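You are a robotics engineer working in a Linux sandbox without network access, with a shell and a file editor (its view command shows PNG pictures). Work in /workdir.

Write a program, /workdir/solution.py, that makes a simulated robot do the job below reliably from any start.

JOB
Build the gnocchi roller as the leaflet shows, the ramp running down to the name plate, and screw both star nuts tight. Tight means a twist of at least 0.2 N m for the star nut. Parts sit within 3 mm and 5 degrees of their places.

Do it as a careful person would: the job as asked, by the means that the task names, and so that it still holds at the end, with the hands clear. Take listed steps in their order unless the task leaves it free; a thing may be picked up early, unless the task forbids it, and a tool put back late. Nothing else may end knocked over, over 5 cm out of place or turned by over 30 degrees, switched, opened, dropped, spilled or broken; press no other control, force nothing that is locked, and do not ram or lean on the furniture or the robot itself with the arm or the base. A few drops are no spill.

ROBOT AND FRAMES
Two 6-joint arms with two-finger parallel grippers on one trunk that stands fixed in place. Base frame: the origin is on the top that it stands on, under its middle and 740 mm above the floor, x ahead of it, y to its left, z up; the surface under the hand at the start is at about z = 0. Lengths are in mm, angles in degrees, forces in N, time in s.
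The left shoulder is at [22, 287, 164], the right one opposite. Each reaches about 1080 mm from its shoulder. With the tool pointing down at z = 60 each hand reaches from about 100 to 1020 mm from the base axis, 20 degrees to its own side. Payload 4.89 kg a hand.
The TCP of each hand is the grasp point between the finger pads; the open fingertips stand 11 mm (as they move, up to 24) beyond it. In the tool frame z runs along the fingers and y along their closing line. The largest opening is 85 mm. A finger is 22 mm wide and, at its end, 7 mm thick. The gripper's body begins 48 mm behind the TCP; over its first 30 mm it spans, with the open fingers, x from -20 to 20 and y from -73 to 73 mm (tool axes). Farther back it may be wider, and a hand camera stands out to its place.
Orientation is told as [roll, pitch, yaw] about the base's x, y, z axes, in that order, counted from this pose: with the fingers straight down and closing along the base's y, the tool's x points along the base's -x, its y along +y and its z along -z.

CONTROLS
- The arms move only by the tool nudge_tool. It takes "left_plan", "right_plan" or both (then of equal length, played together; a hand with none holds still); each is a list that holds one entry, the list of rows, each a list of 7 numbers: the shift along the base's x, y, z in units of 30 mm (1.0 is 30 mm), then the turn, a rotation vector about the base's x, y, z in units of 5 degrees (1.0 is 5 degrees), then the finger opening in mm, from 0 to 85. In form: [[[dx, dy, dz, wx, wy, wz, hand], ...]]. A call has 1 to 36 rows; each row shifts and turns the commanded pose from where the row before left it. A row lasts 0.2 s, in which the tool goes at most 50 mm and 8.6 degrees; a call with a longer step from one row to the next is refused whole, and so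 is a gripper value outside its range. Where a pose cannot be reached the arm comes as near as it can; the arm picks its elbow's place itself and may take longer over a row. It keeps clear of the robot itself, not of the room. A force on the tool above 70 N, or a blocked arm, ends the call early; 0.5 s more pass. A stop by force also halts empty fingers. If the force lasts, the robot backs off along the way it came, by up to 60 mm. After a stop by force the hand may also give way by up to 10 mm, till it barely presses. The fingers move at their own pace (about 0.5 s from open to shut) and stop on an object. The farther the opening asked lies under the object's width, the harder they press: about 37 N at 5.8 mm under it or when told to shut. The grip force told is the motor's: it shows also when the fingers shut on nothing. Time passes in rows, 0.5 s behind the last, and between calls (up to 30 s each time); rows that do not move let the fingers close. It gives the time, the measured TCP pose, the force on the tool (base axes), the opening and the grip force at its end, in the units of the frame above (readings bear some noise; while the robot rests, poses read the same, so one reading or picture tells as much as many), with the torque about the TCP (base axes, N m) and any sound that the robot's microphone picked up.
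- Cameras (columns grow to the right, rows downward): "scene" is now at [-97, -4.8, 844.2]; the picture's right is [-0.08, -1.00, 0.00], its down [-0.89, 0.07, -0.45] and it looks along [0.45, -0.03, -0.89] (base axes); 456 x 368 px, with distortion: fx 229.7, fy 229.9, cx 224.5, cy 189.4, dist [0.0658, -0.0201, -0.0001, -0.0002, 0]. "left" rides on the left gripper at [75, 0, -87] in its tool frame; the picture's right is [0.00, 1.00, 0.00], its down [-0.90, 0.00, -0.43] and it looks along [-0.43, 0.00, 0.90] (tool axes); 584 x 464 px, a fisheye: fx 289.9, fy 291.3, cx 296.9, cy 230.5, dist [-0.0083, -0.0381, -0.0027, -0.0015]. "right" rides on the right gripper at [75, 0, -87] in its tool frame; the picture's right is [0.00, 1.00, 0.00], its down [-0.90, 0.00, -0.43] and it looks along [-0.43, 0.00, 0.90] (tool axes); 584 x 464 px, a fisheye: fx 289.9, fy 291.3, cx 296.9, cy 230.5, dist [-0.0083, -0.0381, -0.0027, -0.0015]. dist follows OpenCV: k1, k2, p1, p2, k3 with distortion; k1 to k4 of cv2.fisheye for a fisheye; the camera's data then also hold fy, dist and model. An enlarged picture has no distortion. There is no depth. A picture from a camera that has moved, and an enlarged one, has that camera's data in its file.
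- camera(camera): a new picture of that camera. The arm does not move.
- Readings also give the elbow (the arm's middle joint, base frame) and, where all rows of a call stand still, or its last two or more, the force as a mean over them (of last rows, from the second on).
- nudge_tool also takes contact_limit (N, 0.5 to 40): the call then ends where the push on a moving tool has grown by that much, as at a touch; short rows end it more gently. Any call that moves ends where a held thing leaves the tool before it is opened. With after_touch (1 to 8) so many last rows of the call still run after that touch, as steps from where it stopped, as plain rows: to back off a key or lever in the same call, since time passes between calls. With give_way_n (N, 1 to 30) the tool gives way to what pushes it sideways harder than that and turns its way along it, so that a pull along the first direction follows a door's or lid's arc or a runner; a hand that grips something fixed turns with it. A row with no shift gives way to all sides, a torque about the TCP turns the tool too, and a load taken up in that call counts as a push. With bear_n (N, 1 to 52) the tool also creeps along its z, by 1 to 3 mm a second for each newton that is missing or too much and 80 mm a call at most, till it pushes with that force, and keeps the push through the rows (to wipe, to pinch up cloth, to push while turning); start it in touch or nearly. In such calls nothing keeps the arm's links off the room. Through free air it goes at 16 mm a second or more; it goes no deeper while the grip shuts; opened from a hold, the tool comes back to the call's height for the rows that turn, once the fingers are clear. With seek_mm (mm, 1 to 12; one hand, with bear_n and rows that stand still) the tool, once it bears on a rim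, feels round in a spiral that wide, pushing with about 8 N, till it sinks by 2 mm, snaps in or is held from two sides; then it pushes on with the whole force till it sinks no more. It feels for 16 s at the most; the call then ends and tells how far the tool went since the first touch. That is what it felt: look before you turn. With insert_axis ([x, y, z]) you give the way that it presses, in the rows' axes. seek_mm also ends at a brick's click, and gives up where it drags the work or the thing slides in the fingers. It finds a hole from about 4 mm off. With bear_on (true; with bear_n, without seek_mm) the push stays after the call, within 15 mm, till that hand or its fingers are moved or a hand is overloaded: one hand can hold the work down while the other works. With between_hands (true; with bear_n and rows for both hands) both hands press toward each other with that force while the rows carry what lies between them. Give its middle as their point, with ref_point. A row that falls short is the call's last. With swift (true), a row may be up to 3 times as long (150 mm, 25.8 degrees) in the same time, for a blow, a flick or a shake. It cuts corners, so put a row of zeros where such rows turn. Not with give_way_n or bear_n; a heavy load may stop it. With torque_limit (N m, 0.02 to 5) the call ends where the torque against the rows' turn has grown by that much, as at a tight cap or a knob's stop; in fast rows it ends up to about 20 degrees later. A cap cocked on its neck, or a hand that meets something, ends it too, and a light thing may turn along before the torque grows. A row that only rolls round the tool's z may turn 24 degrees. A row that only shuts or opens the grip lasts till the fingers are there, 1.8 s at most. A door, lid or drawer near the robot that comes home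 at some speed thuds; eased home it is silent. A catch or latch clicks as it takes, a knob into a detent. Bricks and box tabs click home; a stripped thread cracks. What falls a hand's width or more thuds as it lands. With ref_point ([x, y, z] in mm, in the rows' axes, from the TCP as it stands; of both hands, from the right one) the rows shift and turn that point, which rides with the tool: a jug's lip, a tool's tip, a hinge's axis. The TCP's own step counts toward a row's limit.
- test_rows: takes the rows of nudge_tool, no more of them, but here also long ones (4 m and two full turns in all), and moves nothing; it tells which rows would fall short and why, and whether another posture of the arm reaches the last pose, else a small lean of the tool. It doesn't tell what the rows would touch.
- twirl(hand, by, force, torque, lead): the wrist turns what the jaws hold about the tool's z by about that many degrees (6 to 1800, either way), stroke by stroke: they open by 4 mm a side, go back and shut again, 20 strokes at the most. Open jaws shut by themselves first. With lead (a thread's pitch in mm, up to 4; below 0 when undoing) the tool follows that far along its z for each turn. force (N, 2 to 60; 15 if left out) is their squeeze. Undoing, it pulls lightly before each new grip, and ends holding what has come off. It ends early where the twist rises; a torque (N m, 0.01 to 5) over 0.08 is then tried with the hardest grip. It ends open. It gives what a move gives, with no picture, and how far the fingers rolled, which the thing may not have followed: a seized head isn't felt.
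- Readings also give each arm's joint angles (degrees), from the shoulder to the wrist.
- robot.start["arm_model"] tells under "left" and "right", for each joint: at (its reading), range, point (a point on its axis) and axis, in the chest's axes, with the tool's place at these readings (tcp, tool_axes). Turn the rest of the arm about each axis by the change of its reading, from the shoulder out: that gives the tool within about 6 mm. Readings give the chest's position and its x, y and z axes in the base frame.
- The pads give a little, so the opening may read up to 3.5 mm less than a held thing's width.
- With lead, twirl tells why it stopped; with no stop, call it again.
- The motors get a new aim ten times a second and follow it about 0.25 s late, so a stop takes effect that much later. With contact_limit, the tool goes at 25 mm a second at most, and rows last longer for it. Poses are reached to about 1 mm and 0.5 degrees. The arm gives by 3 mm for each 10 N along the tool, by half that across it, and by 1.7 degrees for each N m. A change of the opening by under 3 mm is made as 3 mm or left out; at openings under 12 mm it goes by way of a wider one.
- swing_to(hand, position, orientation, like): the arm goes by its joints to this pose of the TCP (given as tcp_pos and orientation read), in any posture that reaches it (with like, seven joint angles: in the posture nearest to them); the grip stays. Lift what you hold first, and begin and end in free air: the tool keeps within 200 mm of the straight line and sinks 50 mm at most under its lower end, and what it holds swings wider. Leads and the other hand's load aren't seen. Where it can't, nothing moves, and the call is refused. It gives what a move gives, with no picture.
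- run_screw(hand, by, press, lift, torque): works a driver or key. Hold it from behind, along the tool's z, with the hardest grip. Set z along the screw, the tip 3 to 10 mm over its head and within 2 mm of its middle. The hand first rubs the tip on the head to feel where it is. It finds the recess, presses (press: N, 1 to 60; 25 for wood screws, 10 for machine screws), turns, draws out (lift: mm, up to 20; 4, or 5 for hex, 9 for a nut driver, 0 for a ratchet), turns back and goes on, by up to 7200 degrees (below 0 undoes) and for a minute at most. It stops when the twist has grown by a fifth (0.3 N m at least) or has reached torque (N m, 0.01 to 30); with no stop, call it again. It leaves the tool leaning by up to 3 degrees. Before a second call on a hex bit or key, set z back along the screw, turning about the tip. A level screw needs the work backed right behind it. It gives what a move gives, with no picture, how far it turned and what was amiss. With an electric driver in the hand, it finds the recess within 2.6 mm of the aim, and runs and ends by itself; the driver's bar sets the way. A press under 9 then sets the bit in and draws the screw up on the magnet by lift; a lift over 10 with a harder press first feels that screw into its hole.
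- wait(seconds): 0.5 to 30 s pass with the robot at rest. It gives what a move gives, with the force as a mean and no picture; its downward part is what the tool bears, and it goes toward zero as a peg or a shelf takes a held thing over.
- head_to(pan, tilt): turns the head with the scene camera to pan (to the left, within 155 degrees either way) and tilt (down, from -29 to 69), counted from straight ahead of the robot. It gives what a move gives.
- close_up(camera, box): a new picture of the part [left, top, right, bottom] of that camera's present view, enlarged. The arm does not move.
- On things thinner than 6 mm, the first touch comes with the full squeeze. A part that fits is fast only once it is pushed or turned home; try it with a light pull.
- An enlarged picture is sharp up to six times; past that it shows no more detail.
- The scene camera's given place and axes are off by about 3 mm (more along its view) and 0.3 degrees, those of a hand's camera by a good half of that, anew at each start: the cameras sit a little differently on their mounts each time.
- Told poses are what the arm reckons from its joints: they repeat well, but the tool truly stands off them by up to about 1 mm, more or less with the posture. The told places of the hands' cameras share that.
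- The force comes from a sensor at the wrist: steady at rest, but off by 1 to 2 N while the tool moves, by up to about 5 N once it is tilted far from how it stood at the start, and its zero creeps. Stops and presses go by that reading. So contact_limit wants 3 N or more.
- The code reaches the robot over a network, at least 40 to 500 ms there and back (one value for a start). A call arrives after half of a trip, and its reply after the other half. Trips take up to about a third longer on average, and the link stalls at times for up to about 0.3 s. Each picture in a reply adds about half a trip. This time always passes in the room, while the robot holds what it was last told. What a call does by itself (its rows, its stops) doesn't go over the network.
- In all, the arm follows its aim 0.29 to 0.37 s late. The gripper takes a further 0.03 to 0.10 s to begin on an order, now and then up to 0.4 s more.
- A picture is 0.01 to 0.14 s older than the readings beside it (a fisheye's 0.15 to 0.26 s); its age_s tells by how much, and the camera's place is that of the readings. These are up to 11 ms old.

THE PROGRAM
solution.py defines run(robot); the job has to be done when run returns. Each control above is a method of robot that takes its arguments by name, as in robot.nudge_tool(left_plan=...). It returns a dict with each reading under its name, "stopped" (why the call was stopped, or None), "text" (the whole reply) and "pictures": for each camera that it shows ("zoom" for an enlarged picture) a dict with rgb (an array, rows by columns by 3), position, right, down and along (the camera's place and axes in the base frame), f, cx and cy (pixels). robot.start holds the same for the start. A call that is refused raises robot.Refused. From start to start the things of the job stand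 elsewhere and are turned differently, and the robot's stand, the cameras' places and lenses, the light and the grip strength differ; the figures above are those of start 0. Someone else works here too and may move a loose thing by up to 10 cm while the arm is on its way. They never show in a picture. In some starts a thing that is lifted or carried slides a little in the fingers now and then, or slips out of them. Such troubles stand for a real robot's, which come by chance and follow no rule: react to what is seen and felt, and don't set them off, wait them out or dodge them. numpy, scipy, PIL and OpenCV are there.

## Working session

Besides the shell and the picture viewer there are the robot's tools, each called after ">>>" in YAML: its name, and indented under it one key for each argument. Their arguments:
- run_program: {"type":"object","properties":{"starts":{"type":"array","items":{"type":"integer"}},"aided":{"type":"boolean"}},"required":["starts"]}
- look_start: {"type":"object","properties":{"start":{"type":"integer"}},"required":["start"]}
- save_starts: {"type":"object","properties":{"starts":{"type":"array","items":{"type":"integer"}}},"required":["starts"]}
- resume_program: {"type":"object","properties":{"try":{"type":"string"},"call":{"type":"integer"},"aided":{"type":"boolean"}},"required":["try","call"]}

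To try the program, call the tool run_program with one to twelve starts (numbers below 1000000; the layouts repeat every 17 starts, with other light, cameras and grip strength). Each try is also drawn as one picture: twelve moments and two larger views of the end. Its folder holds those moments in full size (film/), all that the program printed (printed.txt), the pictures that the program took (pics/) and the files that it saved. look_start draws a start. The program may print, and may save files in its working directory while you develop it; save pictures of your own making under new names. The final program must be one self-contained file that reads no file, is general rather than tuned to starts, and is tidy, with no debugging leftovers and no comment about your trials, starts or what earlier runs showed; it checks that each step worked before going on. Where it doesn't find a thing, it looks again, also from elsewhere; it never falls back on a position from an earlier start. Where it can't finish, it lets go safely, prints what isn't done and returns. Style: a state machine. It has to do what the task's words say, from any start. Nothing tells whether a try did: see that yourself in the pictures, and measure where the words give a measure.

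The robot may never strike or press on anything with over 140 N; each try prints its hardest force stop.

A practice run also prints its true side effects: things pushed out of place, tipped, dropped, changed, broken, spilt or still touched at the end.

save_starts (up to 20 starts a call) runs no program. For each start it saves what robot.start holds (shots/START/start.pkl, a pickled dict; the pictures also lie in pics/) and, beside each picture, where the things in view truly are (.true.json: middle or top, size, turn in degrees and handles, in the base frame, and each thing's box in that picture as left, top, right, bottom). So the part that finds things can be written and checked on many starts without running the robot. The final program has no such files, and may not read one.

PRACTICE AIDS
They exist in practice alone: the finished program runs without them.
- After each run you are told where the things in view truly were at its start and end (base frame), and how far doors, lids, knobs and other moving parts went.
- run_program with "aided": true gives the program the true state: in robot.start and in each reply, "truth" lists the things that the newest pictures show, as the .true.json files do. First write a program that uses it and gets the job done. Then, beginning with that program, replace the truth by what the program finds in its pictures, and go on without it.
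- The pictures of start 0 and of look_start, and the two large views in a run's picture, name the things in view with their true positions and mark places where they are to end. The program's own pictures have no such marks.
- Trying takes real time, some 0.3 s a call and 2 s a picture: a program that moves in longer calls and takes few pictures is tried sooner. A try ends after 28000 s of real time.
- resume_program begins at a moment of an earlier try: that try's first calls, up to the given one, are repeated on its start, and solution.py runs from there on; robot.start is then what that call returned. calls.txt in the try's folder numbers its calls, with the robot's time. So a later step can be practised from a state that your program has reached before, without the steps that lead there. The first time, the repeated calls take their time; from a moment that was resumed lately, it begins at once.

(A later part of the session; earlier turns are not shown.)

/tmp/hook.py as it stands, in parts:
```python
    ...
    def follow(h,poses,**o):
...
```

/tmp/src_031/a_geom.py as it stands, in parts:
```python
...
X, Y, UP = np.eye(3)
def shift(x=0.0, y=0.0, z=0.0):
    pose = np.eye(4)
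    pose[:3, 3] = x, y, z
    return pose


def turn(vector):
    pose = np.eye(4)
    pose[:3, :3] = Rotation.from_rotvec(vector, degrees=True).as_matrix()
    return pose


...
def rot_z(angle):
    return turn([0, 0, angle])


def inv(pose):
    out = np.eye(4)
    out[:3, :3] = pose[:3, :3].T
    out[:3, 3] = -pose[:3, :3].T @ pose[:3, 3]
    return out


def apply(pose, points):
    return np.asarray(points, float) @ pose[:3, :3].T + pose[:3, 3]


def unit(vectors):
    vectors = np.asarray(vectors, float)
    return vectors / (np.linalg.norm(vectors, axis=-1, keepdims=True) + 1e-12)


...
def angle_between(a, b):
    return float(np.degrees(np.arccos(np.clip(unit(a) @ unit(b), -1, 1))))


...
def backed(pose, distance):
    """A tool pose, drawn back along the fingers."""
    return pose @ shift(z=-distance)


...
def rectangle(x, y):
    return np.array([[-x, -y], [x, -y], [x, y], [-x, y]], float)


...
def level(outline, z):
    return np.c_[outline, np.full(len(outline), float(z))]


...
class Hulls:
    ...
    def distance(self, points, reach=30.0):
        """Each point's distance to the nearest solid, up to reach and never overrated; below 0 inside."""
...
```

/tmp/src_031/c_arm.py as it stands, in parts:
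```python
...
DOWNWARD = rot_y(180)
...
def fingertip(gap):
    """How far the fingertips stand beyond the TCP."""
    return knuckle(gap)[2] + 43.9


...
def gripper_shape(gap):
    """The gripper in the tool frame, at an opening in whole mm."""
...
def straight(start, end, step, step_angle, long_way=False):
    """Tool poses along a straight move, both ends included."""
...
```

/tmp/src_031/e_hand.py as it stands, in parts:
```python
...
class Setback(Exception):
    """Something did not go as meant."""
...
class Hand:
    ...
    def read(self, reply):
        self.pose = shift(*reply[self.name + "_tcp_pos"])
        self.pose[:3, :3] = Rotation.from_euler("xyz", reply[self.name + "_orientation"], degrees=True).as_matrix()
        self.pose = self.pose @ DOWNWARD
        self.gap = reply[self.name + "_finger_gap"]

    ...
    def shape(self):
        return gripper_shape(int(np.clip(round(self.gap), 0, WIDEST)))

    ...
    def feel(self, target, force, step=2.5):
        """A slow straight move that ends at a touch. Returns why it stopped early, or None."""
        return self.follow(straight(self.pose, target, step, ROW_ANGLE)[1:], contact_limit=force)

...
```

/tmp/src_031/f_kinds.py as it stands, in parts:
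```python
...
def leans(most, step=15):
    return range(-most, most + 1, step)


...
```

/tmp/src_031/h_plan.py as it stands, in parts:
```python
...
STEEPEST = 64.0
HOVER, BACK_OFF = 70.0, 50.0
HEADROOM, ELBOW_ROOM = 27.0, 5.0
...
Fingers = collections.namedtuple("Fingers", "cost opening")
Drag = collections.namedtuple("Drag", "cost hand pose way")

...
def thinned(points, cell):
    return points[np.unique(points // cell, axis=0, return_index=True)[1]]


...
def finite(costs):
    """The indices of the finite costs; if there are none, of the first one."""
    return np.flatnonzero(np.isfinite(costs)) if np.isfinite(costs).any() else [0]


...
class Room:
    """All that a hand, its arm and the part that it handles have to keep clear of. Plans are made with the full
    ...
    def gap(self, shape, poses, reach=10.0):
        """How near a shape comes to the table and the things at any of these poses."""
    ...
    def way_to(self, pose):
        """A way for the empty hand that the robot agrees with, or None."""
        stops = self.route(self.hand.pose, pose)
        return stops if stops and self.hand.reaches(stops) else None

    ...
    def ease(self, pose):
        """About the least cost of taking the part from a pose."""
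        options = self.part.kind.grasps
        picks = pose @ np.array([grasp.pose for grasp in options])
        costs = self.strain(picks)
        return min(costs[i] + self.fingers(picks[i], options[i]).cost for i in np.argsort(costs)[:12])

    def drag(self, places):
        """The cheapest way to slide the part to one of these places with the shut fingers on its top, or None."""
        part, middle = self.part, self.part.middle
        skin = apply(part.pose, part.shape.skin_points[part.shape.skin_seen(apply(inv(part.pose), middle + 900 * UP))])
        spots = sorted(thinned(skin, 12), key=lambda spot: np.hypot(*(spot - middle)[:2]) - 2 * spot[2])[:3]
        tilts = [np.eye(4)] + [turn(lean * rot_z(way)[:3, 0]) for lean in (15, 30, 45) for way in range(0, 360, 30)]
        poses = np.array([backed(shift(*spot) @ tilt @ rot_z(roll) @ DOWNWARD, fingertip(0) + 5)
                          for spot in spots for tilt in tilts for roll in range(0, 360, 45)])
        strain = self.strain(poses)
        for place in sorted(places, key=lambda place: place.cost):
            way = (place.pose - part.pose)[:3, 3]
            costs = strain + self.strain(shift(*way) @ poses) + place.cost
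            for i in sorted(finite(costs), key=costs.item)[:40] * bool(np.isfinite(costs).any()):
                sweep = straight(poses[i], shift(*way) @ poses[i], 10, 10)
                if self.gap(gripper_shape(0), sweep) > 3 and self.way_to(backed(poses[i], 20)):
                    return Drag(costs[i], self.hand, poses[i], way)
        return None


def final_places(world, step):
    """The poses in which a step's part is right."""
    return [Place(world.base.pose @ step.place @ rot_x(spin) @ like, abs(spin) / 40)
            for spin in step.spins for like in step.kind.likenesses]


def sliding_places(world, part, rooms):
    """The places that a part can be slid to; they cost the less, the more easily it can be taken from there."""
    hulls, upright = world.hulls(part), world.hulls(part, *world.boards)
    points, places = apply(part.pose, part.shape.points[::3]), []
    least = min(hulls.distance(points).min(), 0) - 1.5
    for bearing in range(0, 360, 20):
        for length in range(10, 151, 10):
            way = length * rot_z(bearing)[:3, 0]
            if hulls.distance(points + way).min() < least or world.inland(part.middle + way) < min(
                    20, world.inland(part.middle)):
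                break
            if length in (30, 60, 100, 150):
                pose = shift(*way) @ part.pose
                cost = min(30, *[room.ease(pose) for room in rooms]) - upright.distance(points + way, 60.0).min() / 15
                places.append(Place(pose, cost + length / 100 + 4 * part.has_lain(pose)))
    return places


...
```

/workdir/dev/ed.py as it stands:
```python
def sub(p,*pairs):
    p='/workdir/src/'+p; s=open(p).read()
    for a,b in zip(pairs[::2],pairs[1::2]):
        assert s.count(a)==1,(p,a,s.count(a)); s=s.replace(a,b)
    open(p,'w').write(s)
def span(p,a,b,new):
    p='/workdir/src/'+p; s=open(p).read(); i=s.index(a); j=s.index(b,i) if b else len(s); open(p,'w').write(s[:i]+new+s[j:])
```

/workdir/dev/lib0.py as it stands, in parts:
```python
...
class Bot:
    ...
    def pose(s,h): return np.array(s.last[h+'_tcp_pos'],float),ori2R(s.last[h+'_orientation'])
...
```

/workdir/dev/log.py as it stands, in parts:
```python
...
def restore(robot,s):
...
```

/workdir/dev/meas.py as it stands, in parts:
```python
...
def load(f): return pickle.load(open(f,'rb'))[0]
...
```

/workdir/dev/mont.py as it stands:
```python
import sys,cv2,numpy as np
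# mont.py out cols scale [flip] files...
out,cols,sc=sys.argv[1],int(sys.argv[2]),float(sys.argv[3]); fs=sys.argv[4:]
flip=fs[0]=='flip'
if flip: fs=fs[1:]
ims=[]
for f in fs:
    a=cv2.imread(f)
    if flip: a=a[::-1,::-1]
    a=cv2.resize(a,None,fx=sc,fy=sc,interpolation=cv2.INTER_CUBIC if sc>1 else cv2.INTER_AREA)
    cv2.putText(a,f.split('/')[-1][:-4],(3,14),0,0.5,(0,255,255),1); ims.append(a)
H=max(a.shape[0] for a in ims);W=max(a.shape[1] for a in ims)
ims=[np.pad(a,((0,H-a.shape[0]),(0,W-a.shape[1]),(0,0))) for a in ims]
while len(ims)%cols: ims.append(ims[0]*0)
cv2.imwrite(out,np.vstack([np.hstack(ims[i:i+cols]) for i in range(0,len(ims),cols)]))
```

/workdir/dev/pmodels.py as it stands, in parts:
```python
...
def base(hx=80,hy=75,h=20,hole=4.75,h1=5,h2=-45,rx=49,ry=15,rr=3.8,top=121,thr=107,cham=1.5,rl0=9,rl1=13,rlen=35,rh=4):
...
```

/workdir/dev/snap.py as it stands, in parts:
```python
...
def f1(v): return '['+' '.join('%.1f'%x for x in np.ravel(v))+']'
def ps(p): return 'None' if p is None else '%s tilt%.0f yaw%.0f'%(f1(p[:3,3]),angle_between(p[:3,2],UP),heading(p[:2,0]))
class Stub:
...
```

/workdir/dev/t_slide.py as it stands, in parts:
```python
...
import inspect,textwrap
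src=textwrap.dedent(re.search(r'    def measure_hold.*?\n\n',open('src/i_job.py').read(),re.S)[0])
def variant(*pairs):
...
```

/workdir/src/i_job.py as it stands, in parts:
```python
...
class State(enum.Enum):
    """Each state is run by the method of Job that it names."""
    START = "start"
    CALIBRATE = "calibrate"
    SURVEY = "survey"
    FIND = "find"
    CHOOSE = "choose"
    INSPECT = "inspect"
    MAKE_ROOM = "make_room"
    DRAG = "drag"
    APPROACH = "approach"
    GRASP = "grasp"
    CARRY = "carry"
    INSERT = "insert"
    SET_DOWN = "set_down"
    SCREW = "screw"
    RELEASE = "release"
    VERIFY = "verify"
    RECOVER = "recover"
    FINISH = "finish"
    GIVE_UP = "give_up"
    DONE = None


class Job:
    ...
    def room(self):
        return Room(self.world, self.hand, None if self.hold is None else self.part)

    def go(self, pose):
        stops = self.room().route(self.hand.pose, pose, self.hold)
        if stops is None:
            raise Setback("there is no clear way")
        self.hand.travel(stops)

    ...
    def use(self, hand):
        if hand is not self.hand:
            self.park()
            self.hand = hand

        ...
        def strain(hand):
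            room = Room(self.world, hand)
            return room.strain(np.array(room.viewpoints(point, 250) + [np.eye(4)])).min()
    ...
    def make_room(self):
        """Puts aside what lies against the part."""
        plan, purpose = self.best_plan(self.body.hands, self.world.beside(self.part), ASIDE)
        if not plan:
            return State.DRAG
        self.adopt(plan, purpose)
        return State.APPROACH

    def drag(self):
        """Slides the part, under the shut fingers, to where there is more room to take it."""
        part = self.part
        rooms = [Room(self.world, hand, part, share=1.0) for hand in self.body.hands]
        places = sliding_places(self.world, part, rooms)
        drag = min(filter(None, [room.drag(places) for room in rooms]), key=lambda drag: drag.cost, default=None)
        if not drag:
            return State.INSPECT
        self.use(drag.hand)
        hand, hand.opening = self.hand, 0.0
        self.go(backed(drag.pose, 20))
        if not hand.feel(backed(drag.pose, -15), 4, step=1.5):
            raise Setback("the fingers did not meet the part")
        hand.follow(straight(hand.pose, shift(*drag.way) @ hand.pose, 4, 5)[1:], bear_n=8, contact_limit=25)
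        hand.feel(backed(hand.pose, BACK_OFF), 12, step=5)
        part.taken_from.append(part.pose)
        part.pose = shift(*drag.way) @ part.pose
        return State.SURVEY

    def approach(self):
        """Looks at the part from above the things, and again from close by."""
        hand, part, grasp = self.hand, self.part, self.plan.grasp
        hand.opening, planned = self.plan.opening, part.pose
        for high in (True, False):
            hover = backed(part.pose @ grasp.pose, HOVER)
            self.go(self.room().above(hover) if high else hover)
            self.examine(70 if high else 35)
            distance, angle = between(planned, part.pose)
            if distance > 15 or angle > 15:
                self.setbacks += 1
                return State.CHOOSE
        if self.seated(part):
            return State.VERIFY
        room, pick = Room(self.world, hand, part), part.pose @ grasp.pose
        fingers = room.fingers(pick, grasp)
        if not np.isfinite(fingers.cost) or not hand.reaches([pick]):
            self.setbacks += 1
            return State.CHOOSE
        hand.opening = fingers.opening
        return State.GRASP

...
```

View /workdir/view/a.png

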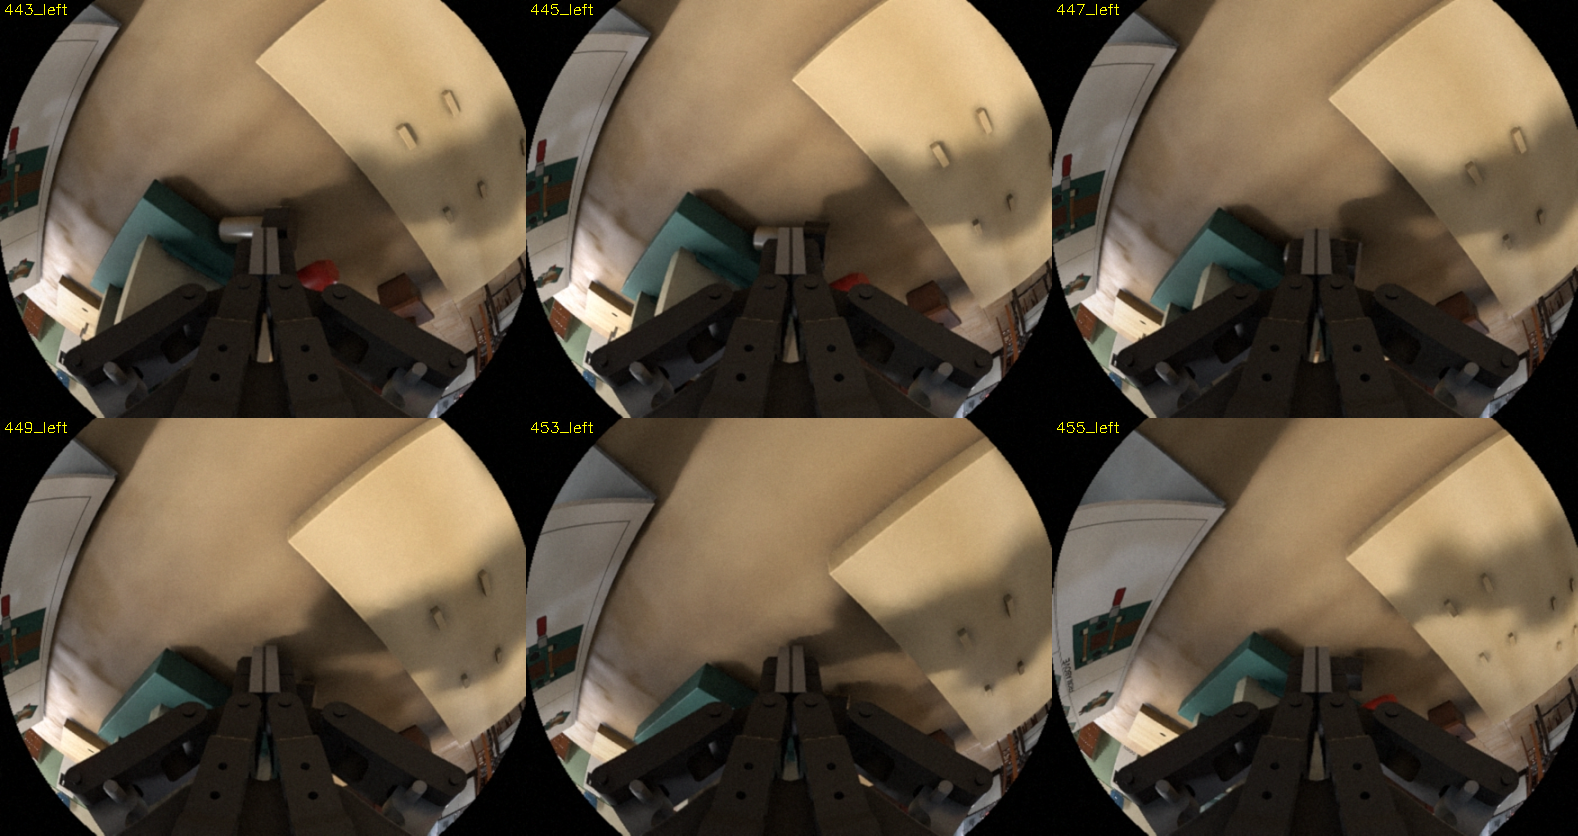

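```bash
cd /workdir && for r in 024_start40 025_start54 026_start40 027_start24 027_start26; do echo == $r; grep -B3 -A7 "^DRAG" runs/$r/log.txt | cut -c1-150 | grep -v "MAKE_ROOM\|missing\|^--\|feel short\|CHOOSE\|drag left\|SURVEY" | head -24; tail -2 runs/$r/printed.txt; done; cat dev/t_fall.py; cat dev/t_stats.py | head -40
```

```text
== 024_start40
  FORCE DRAG side frame [326.2 100.8 21.5] tilt91 yaw-171
DRAG t=0 cpu=1 wall=21:16:57 call~231 second side frame
   drag right c7.1 [348.8 63.5 64.9] tilt180 yaw-135 [5.2 29.5 0.0]
    ! nudge_tool row 18 (right hand): touch  [348.7 63.3 61.9] F [0.2 0.3 1.1] T [-0.04, 0.02, 0.02] gap 0.0
   bear None [5.8 29.1 -1.9]
   note side frame [324.1 100.1 29.0] tilt93 yaw34 m0.69 moved 37
  FORCE DRAG hopper [546.5 -311.7 16.4] tilt0 yaw77
DRAG t=488 cpu=10 wall=21:17:47 call~247 second side frame
   drag right c-3.4 [530.0 -303.8 79.8] tilt180 yaw180 [-56.4 -20.5 0.0]
    ! nudge_tool row 20 (right hand): touch  [530.5 -304.3 74.0] F [0.4 -0.1 0.9] T [0.01, 0.04, 0.0] gap 0.0
   bear None [-56.4 -20.5 0.1]
  FORCE DRAG side frame [324.1 100.1 29.0] tilt93 yaw-146
DRAG t=529 cpu=17 wall=21:18:54 call~263 second side frame
   drag right c2.1 [330.4 49.8 63.7] tilt180 yaw-135 [17.4 98.5 0.0]
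    ! nudge_tool row 22 (right hand): touch  [331.4 50.7 56.8] F [-0.1 0.3 1.9] T [-0.04, -0.02, 0.01] gap 0.0
    ! nudge_tool row 4 (right hand): touch  [331.7 57.4 56.8] F [-0.4 1.4 2.2] T [-0.01, -0.02, 0.02] gap 0.0
   bear stopped in row 4 (right hand): the force on the tool changed by as much as was asked; the commanded pose now lies on the row's line, as far al
   note side frame [324.0 99.9 25.9] tilt90 yaw5 m0.87 moved 102
  FORCE DRAG star nut [525.5 -146.7 27.3] tilt86 yaw77
DRAG t=559 cpu=28 wall=21:19:45 call~279 second side frame
   drag right c-3.6 [551.2 -159.9 68.6] tilt180 yaw180 [5.2 -29.5 0.0]
    ! nudge_tool row 19 (right hand): touch  [551.2 -159.5 65.3] F [0.0 0.3 1.4] T [-0.04, -0.01, 0.01] gap 0.0
   bear None [6.1 -29.7 -0.2]
   note star nut [528.2 -170.8 26.8] tilt85 yaw82 m0.71 moved 10
== 025_start54
INSPECT t=1076 cpu=589 wall=21:54:03 call~540 second star nut
   see d109 star nut d [-0.9 -0.7 -0.2 -2.0 0.5 2.0] m0.81 e0.83 c0.77 s0.66
DRAG t=1115 cpu=630 wall=21:55:11 call~544 second star nut
    ! nudge_tool row 10 (left hand): touch  [443.7 -179.3 66.5] F [0.5 0.5 0.5] T [-0.09, 0.12, 0.0] gap 0.0
   note star nut [496.4 -111.3 10.7] tilt91 yaw-81 m0.75 moved 23
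  plan LAY right c51.9 w 15 open 27 33 lean 12>13 from [496.4 -111.3 10.7] tilt91 yaw-81 to [476.7 -170.2 23.7] tilt79 yaw-84
The dough pusher is in place.
The gnocchi roller is built.
== 026_start40
  FORCE DRAG side frame [452.0 -327.8 24.5] tilt90 yaw121
DRAG t=0 cpu=1 wall=22:11:02 call~265 second side frame
   drag right c-0.8 [436.0 -283.3 61.7] tilt180 yaw-135 [-17.4 98.5 0.0]
    ! nudge_tool row 20 (left hand): touch  [424.6 -284.9 56.4] F [-0.1 -0.1 0.9] T [0.01, -0.02, 0.01] gap 0.0
   bear the arm fell short [-18.1 99.1 -15.4]
   note side frame [463.8 -301.5 24.1] tilt90 yaw-74 m0.86 moved 91
  FORCE DRAG side frame [463.8 -301.5 24.1] tilt90 yaw106
DRAG t=575 cpu=12 wall=22:11:55 call~281 second side frame
   drag right c-1.6 [439.2 -261.1 60.9] tilt180 yaw-135 [-30.0 52.0 0.0]
    ! nudge_tool row 21 (left hand): touch  [439.7 -262.2 56.5] F [0.2 -0.1 2.2] T [0.01, -0.01, 0.01] gap 0.0
   bear None [-29.4 50.4 -0.5]
   note side frame [473.8 -277.5 23.3] tilt90 yaw-90 m0.79 moved 61
  FORCE DRAG plain roller [392.4 230.0 33.3] tilt0 yaw0
DRAG t=620 cpu=27 wall=22:12:59 call~297 second side frame
   drag right c-0.8 [407.7 227.3 79.9] tilt180 yaw-135 [-10.4 -59.1 0.0]
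    ! nudge_tool row 19 (right hand): touch  [407.1 226.9 75.1] F [0.6 0.4 2.3] T [-0.07, 0.07, 0.0] gap 0.0
   bear the arm fell short [-10.4 -58.5 -20.9]
   note plain roller [389.3 229.9 32.2] tilt0 yaw0 m0.80 moved 60
  FORCE DRAG dough pusher [518.2 164.6 0.1] tilt0 yaw113
DRAG t=664 cpu=38 wall=22:13:57 call~313 second side frame
   drag right c-1.7 [510.7 159.1 89.5] tilt180 yaw-135 [30.0 0.0 0.0]
    ! nudge_tool row 20 (left hand): touch  [510.9 158.9 84.3] F [0.5 0.8 2.1] T [-0.09, 0.05, -0.01] gap 0.0
   bear None [30.4 0.2 0.6]
   note dough pusher [539.9 163.7 0.2] tilt0 yaw113 m0.81 moved 9
== 027_start24
INSPECT t=1407 cpu=772 wall=23:27:15 call~542 second star nut
   see d100 star nut d [1.6 -1.3 -1.5 0.7 -1.1 -1.4] m0.84 e0.84 c0.83 s1.00
DRAG t=1448 cpu=819 wall=23:28:54 call~546 second star nut
    ! nudge_tool row 16 (left hand): touch  [468.5 127.0 66.3] F [-0.5 -0.1 0.3] T [0.01, -0.1, -0.02] gap 0.0
FIND t=1503 cpu=858 wall=23:30:41 call~562 second star nut
   note star nut [79.6 379.6 32.6] tilt126 yaw11 m0.32 
The dough pusher is in place.
The gnocchi roller is built.
== 027_start26
INSPECT t=810 cpu=386 wall=23:02:05 call~477 hopper
   see d082 hopper d [-27.6 12.1 40.6 -46.4 60.9 -10.0] m0.63 e0.52 c0.89 s1.00
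DRAG t=910 cpu=644 wall=23:13:05 call~485 hopper
  SETBACK the fingers did not meet the part
RECOVER t=928 cpu=646 wall=23:13:24 call~489 hopper
   note hopper [411.4 -61.9 69.2] tilt98 yaw8 m0.51 moved 17
INSPECT t=937 cpu=654 wall=23:13:48 call~501 hopper
   see d084 hopper d [12.2 9.2 -0.4 -35.8 -4.3 82.3] m0.66 e0.57 c0.87 s0.98
DRAG t=1014 cpu=869 wall=23:23:15 call~509 hopper
    ! nudge_tool row 23 (left hand): touch  [403.2 -54.3 151.9] F [1.2 0.6 1.1] T [-0.16, 0.07, 0.0] gap 0.0
   note hopper [449.0 -84.0 28.9] tilt107 yaw-133 m0.50 moved 185
INSPECT t=1044 cpu=984 wall=23:26:46 call~525 hopper
                  ~~~~^^^^^^^^
TypeError: 'NoneType' object is not subscriptable
# planner on parts that have come to rest at random: t_fall.py seed count [kinds]
_a=__import__('sys').argv[:]; __name__='x'
exec(open('/workdir/dev/t_plan.py').read())
def ps(p): return '%s tilt%.0f yaw%.0f'%(p[:3,3].round(),angle_between(p[:3,2],UP),heading(p[:2,0]))
def scene(seed,only=None):
    rng=np.random.default_rng(seed); d=sorted(TR)[rng.integers(len(TR))]; j,w=setup(d)
    n=rng.choice([i for i,s in enumerate(STEPS) if not only or s.kind.name[:3] in only])
    for _ in range(n):
        c=j.candidates()[0]; c.pose=w.base.pose@j.step.place@rot_x(50*(c.kind is CRANK_ROLLER)); w.mount(c); j.steps.pop(0)
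    part=j.candidates()[0]
    for other in j.candidates()[1:]: w.parts.remove(other) if rng.random()<2 else 0
    a,b=part.middle,apply(w.base.pose,j.step.place[:3,3]); H=w.hulls(part); rel=w.relief(part); rests=part.kind.rests_to(3)
    if part.kind is NUT: rests=[np.eye(4),rot_x(79),rot_x(79)@rot_z(30),rot_x(79)@rot_z(15),rot_x(180)]
    k=rng.integers(len(rests))
    for _ in range(2000):
        xy=a+rng.random()*(b-a)+rng.normal(0,45,3); pose=rot_z(rng.random()*360)@rests[k]
        pose=shift(*(xy-apply(pose,part.shape.middle))*[1,1,0])@pose; P=apply(pose,part.shape.points); lo=P[:,2].min()
        feet=P[P[:,2]<lo+3]; g=rel.under(feet)
        if np.ptp(g)>0.1 or g[0]>21: continue
        pose=lifted(pose,g[0]-lo); P=apply(pose,part.shape.points)
        if H.distance(P[P[:,2]>g[0]+3]).min()>0.5 and (part.shape.hulls.moved(pose).distance(np.concatenate([apply(t.pose,t.shape.points) for t in w.standing(part)])).min()>-0.5): break
    else: return None
    part.taken_from=[part.pose]; part.pose=pose
    return j,w,part,d,k,g[0]
if __name__=='x' and len(_a)>2 and 't_fall' in _a[0]:
  for seed in (eval(_a[1]) if ',' in _a[1] else range(int(_a[1]),int(_a[1])+int(_a[2]))):
    s=scene(seed,_a[3:])
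    if not s: continue
    j,w,part,d,k,g=s; line=[]; t0=time.time(); start=ps(part.pose); ok=False
    for tries in range(7):
        p,pu=j.best_plan(j.body.hands,*j.tasks())
        if not p: p,pu=j.best_plan(j.body.hands,w.beside(part),ASIDE)
        if not p:
            rooms=[Room(w,h,part,1.0) for h in j.body.hands]; pl=sliding_places(w,part,rooms); dr=min(filter(None,[r.drag(pl) for r in rooms]),key=lambda d:d.cost,default=None)
            if not dr: line.append('nodrag%d'%len(pl)); break
            line.append('DRAG%.0f/%.0fmm/%.0fdeg'%(dr.cost,np.linalg.norm(dr.way),lean(dr.pose))); part.taken_from.append(part.pose); part.pose=shift(*dr.way)@part.pose; continue
        line.append('%s%s%.0f'%('' if p.part is part else '*',pu.name[:3],p.cost-DETOURS[pu]*(1+p.part.handled))); p.part.taken_from.append(p.part.pose); p.part.pose=p.place
        if p.part.kind is RAMP and 40<angle_between(p.place[:3,2],UP)<50:
            q=min((p.place@rot_y(a) for a in(18,-18)),key=lambda q:angle_between(q[:3,2],UP)); p.part.pose=lifted(q,apply(p.place,RAMP.shape.points)[:,2].min()-apply(q,RAMP.shape.points)[:,2].min())
        if pu is Purpose.MOUNT: ok=True; break
    print('ok  ' if ok else 'FAIL',seed,d[-7:],part.kind.name[:6],'rest',k,'on %.0f'%g,start,*line,'%.0fs'%(time.time()-t0),flush=True)
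import glob,re,collections,numpy as np,sys
H=collections.defaultdict(list);S=collections.defaultdict(list)
for f in sorted(glob.glob('runs/0%s*/log.txt'%(sys.argv[1] if len(sys.argv)>1 else '2[1-9]'))):
    step=None
    for l in open(f):
        m=re.match(r'([A-Z_]+) t=.*call~\d+ (.*)',l)
        if m: state,step=m[1],m[2].replace('first ','').replace('second ','')
        m=re.match(r'\s+hold (d\d+) \[(.*?)\] m([\d.]+) e([\d.]+) c([\d.]+) s([\d.]+)',l)
        if m and state=='INSERT': H[step].append((float(m[3]),float(m[4]),f.split('/')[1],m[1],m[2]))
        m=re.match(r'\s+seated (d\d+) (\w+) off \[(.*?)\] m([\d.]+) s([\d.]+)',l)
        if m and state=='VERIFY': S[step].append((float(m[4]),f.split('/')[1],m[1],m[3],m[5]))
for k in H:
    print('HOLD',k,len(H[k]),np.percentile([h[0] for h in H[k]],[0,5,25,50,95]).round(2),'edges',np.percentile([h[1] for h in H[k]],[0,5,25,50,95]).round(2))
    for h in sorted(H[k],key=lambda h:h[1])[:5]: print('    ',h)
for k in S:
    o=np.array([[float(x) for x in s[3].split()] for s in S[k]])
    print('SEAT',k,len(S[k]),np.percentile([h[0] for h in S[k]],[0,5,25,50,95]).round(2),'off50',np.median(abs(o),0),'off90',np.percentile(abs(o),90,axis=0).round(1))
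    for h in sorted(S[k])[:5]: print('    ',h)
```

```bash
cd /workdir && export OMP_NUM_THREADS=1 OPENBLAS_NUM_THREADS=1 && cat > /tmp/e.py <<'E'
exec(open('/workdir/dev/ed.py').read())
sub('h_plan.py','Drag = collections.namedtuple("Drag", "cost hand pose way")','Shove = collections.namedtuple("Shove", "cost hand pose way on_top")',
'if length in (30, 60, 100, 150):','if length in (10, 30, 60, 100, 150):')
span('h_plan.py','    def drag(self, places):','def final_places','''    def behind(self, way, attitudes):
        """Tool poses in these attitudes from which the shut fingertips can push the part that way."""
        points, ahead = apply(self.part.pose, self.part.shape.points), unit(way)
        aside = (points - self.part.middle) @ np.cross(UP, ahead)
        back = min(points[np.abs(aside) < 15], key=lambda point: point @ (ahead + 0.1 * UP))
        tips = level(rectangle(11, 9), 0) @ attitudes[:, :3, :3].transpose(0, 2, 1)
        poses = attitudes.copy()
        poses[:, :3, 3] = self.part.middle + np.outer(((back - self.part.middle - tips) @ ahead).min(1) - RUN_UP, ahead)
        poses[:, 2, 3] = max(points[:, 2].min() + 5, back[2] - 10) - tips[..., 2].min(1)
        return backed(poses, fingertip(0))

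    def shove(self, places):
        """The cheapest way to slide the part to one of these places with the shut fingers, or None.
        They push it from behind or, which is less sure, press on its top."""
        part, shut = self.part, gripper_shape(0)
        top = min(apply(part.pose, part.shape.skin_points),
                  key=lambda spot: np.hypot(*(spot - part.middle)[:2]) - 2 * spot[2])
        tilts = [turn(lean * rot_z(way)[:3, 0]) for lean in (15, 30, 45, 58) for way in range(0, 360, 30)]
        attitudes = np.array([tilt @ rot_z(roll) @ DOWNWARD for tilt in [np.eye(4), *tilts] for roll in leans(150, 30)])
        outline, all_hulls = thinned(shut.points, 14), self.hulls + part.hulls
        for cost, on_top, i in sorted((place.cost + 8 * on_top, on_top, i)
                                      for i, place in enumerate(places) for on_top in (False, True)):
            way = (places[i].pose - part.pose)[:3, 3]
            poses = backed(shift(*top) @ attitudes, fingertip(0) + RUN_UP) if on_top else self.behind(way, attitudes)
            way = way + RUN_UP * unit(way)
            costs = cost + self.strain(poses) + self.strain(shift(*way) @ poses)
            for hulls, start in ((all_hulls, np.eye(4)), (self.hulls, shift(*way))):
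                left = finite(costs)
                gaps = hulls.distance(np.concatenate([apply(start @ pose, outline) for pose in poses[left]]), 3.0)
                costs[left] += np.where(gaps.reshape(len(left), -1).min(1) > 2, 0, np.inf)
            for j in sorted(np.flatnonzero(np.isfinite(costs)), key=costs.item)[:30]:
                entry = straight(backed(poses[j], BACK_OFF), poses[j], 10, 10)
                sweep = [*entry, *straight(poses[j], shift(*way) @ poses[j], 8, 10)]
                if (all(self.gap(shut, [pose]) > 2 for pose in sweep[::-1]) and self.way_to(entry[0])
                        and all(part.hulls.distance(apply(pose, shut.points)).min() > 0 for pose in entry)):
                    return Shove(costs[j], self.hand, poses[j], way, on_top)
        return None


''')
sub('h_plan.py','HOVER, BACK_OFF = 70.0, 50.0','HOVER, BACK_OFF, RUN_UP = 70.0, 50.0, 5.0')
sub('i_job.py','DRAG = "drag"','SHOVE = "shove"','return State.DRAG','return State.SHOVE')
span('i_job.py','    def drag(self):','    def approach(self):','''    def shove(self):
        """Slides the part with the shut fingers to where there is more room to take it."""
        part = self.part
        rooms = [Room(self.world, hand, part, share=1.0) for hand in self.body.hands]
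        places = sliding_places(self.world, part, rooms)
        shove = min(filter(None, [room.shove(places) for room in rooms]), key=lambda shove: shove.cost, default=None)
        if not shove:
            return State.INSPECT
        self.use(shove.hand)
        hand, hand.opening = self.hand, 0.0
        self.go(backed(shove.pose, BACK_OFF))
        part.taken_from += [part.pose, shift(*shove.way) @ part.pose]
        touched = hand.feel(backed(shove.pose, -15 * shove.on_top), 4, step=1.5)
        if shove.on_top and not touched:
            raise Setback("the fingers did not meet the part")
        hand.follow(straight(hand.pose, shift(*shove.way) @ hand.pose, 4, 5)[1:],
                    **dict(bear_n=8, contact_limit=25) if touched else dict(contact_limit=8))
        hand.feel(backed(hand.pose, BACK_OFF), 12, step=5)
        return State.SURVEY

''')
E
python3 /tmp/e.py; cat > /tmp/t.py <<'E'
exec(open('/workdir/dev/snap.py').read())
for run,c in(('031_start76',392),('031_start76',412),('031_start76',435),('025_start54',544),('027_start24',546)):
    s=pickle.load(open('/workdir/runs/%s/snap%04d.pkl'%(run,c),'rb')); _M.clear(); j=restore(Stub(),s); w=j.world; part=j.part
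    for k in range(3):
        t0=time.time(); rooms=[Room(w,h,part,1.0) for h in j.body.hands]; pl=sliding_places(w,part,rooms); t1=time.time()
        sh=[r.shove(pl) for r in rooms]; print(run,c,len(pl),'%.0f %.0f'%(t1-t0,time.time()-t1),[x and('c%.1f'%x.cost,f1(x.way),x.on_top,'lean %.0f'%angle_between(x.pose[:3,2],-UP)) for x in sh],flush=True)
        x=min(filter(None,sh),key=lambda x:x.cost,default=None)
        if not x: break
        part.pose=shift(*x.way-5*unit(x.way))@part.pose; e=min(r.ease(part.pose) for r in rooms); print('  ease',e)
        if e<20: break
E
python3 /tmp/t.py
```

```text
031_start76 392 30 5 4 [('c8.3', '[-61.1 22.2 0.0]', True, 'lean 15'), ('c8.0', '[-61.1 22.2 0.0]', True, 'lean 15')]
  ease 0.2589200478440858
031_start76 412 30 4 4 [('c8.5', '[-61.1 22.2 0.0]', True, 'lean 15'), ('c8.2', '[-61.1 22.2 0.0]', True, 'lean 15')]
  ease 0.36493228533270866
031_start76 435 30 4 8 [('c31.6', '[35.0 0.0 0.0]', False, 'lean 15'), ('c9.9', '[-61.1 22.2 0.0]', True, 'lean 30')]
  ease 0.226638750442331
025_start54 544 85 10 5 [('c4.7', '[11.3 64.0 0.0]', True, 'lean 0'), ('c4.7', '[11.3 64.0 0.0]', True, 'lean 0')]
  ease 0.09594893617117496
027_start24 546 20 4 2 [('c6.9', '[105.0 0.0 0.0]', True, 'lean 0'), ('c7.2', '[105.0 0.0 0.0]', True, 'lean 0')]
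  ease 0.2030040212148832
```

```bash
cd /workdir && export OMP_NUM_THREADS=1 OPENBLAS_NUM_THREADS=1 && cat > /tmp/t.py <<'E'
exec(open('/workdir/dev/snap.py').read())
tilts = [turn(lean * rot_z(way)[:3, 0]) for lean in (15, 30, 45, 58) for way in range(0, 360, 30)]
A = np.array([tilt @ rot_z(roll) @ DOWNWARD for tilt in [np.eye(4), *tilts] for roll in leans(150, 30)]); O=thinned(gripper_shape(0).points,14)
for run,c in(('031_start76',392),('025_start54',544),('027_start24',546)):
    s=pickle.load(open('/workdir/runs/%s/snap%04d.pkl'%(run,c),'rb')); _M.clear(); j=restore(Stub(),s); w=j.world; part=j.part
    print(run,'part in base frame',ps(inv(w.base.pose)@part.pose),f1(apply(inv(w.base.pose),part.middle)))
    rooms=[Room(w,h,part,1.0) for h in j.body.hands]; pl=sliding_places(w,part,rooms); r=rooms[0]
    for p in sorted(pl,key=lambda p:p.cost)[:30]:
        way=(p.pose-part.pose)[:3,3]; P=r.behind(way,A); st=np.isfinite(r.strain(P))
        g=lambda H,T: H.distance(np.concatenate([apply(T@q,O) for q in P]),3.0).reshape(len(P),-1).min(1)>2
        a,b,c=g(part.hulls,np.eye(4)),g(r.hulls,np.eye(4)),g(r.hulls,shift(*way))
        print('  c%.1f'%p.cost,f1(way),st.sum(),(st&a).sum(),(st&a&b).sum(),(st&a&b&c).sum())
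E
python3 /tmp/t.py; rm -f view/a.png; python3 dev/mont.py view/a.png 2 1 runs/025_start54/d109*.jpg runs/027_start24/d100*.jpg
```

```text
031_start76 part in base frame [84.4 23.4 7.3] tilt76 yaw70 [101.9 13.0 12.3]
  c-0.5 [-56.4 20.5 0.0] 352 351 20 0
  c-0.0 [56.4 20.5 0.0] 314 281 38 0
  c0.1 [-28.2 10.3 0.0] 352 351 20 0
  c0.3 [-94.0 34.2 0.0] 352 351 20 5
  c0.3 [-46.0 38.6 0.0] 350 337 0 0
  c0.6 [-100.0 0.0 0.0] 357 356 66 20
  c0.6 [-23.0 19.3 0.0] 350 337 0 0
  c0.8 [-60.0 0.0 0.0] 357 356 66 2
  c1.3 [23.0 19.3 0.0] 326 290 0 0
  c1.3 [-15.0 26.0 0.0] 349 335 0 0
  c1.6 [60.0 0.0 0.0] 312 281 71 0
  c2.2 [100.0 0.0 0.0] 312 281 71 49
  c2.4 [-30.0 0.0 0.0] 357 356 66 0
  c3.0 [94.0 34.2 0.0] 314 281 38 30
  c29.4 [-5.2 29.5 0.0] 355 334 0 0
  c29.6 [5.2 29.5 0.0] 364 335 0 0
  c29.7 [46.0 38.6 0.0] 326 290 0 0
  c29.8 [15.0 26.0 0.0] 326 289 0 0
  c30.0 [28.2 10.3 0.0] 314 281 38 19
  c30.3 [30.0 0.0 0.0] 312 281 71 20
  c33.6 [-5.0 8.7 0.0] 349 335 0 0
  c33.7 [-7.7 6.4 0.0] 350 337 0 0
  c33.7 [-1.7 9.8 0.0] 355 334 0 0
  c33.8 [1.7 9.8 0.0] 364 335 0 0
  c33.8 [7.7 6.4 0.0] 326 290 0 0
  c33.8 [5.0 8.7 0.0] 326 289 0 0
  c33.9 [9.4 3.4 0.0] 314 281 38 32
  c33.9 [-9.4 3.4 0.0] 352 351 20 1
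  c34.1 [10.0 0.0 0.0] 312 281 71 51
  c34.1 [-10.0 0.0 0.0] 357 356 66 8
025_start54 part in base frame [-213.1 -31.4 12.5] tilt81 yaw-152 [-222.4 -12.8 15.7]
  c-3.3 [10.4 59.1 0.0] 233 231 18 17
  c-3.3 [-10.4 59.1 0.0] 226 225 19 18
  c-2.9 [-76.6 64.3 0.0] 210 210 19 13
  c-2.6 [30.0 52.0 0.0] 235 218 15 14
  c-2.5 [76.6 64.3 0.0] 244 227 14 12
  c-2.5 [-30.0 52.0 0.0] 219 219 18 16
  c-1.5 [50.0 86.6 0.0] 235 218 15 13
  c-1.5 [-50.0 86.6 0.0] 219 219 18 11
  c-0.8 [114.9 96.4 0.0] 244 227 14 13
  c-0.7 [46.0 38.6 0.0] 244 227 14 13
  c-0.4 [17.4 98.5 0.0] 233 231 18 14
  c-0.4 [-17.4 98.5 0.0] 226 225 19 12
  c-0.2 [-114.9 96.4 0.0] 210 210 19 9
  c0.0 [94.0 34.2 0.0] 244 232 17 17
  c0.2 [-141.0 51.3 0.0] 197 197 15 8
  c1.3 [75.0 129.9 0.0] 235 218 15 11
  c26.3 [30.0 0.0 0.0] 264 260 20 19
  c26.3 [28.2 10.3 0.0] 244 232 17 17
  c26.3 [23.0 19.3 0.0] 244 227 14 14
  c26.3 [15.0 26.0 0.0] 235 218 15 15
  c26.3 [5.2 29.5 0.0] 233 231 18 18
  c26.3 [-5.2 29.5 0.0] 226 225 19 19
  c26.3 [-15.0 26.0 0.0] 219 219 18 17
  c26.3 [-23.0 19.3 0.0] 210 210 19 18
  c26.3 [-28.2 10.3 0.0] 197 197 15 15
  c26.3 [-30.0 0.0 0.0] 218 208 19 18
  c26.3 [-28.2 -10.3 0.0] 222 218 18 17
  c26.3 [-23.0 -19.3 0.0] 235 217 26 15
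  c26.3 [-15.0 -26.0 0.0] 255 242 112 18
  c26.3 [-5.2 -29.5 0.0] 266 252 148 20
027_start24 part in base frame [115.8 -39.6 2.9] tilt49 yaw-22 [100.1 -38.4 16.7]
  c-1.3 [100.0 0.0 0.0] 367 296 1 1
  c-0.6 [23.0 19.3 0.0] 358 318 7 7
  c-0.4 [56.4 20.5 0.0] 379 343 1 1
  c-0.0 [94.0 34.2 0.0] 379 343 1 1
  c0.1 [28.2 10.3 0.0] 379 343 1 1
  c0.2 [60.0 0.0 0.0] 367 296 1 1
  c0.8 [15.0 26.0 0.0] 355 299 0 0
  c1.1 [30.0 0.0 0.0] 367 296 1 1
  c29.8 [5.2 29.5 0.0] 359 308 0 0
  c30.0 [-5.2 29.5 0.0] 399 352 0 0
  c33.7 [1.7 9.8 0.0] 359 308 0 0
  c33.8 [-1.7 9.8 0.0] 399 352 0 0
  c33.8 [5.0 8.7 0.0] 355 299 0 0
  c33.9 [-5.0 8.7 0.0] 399 372 26 21
  c34.0 [7.7 6.4 0.0] 358 318 7 4
  c34.0 [-7.7 6.4 0.0] 400 383 49 42
  c34.1 [9.4 3.4 0.0] 379 343 1 0
  c34.1 [-9.4 3.4 0.0] 412 410 266 244
  c34.1 [10.0 0.0 0.0] 367 296 1 1
  c34.2 [-10.0 0.0 0.0] 403 397 250 208
```

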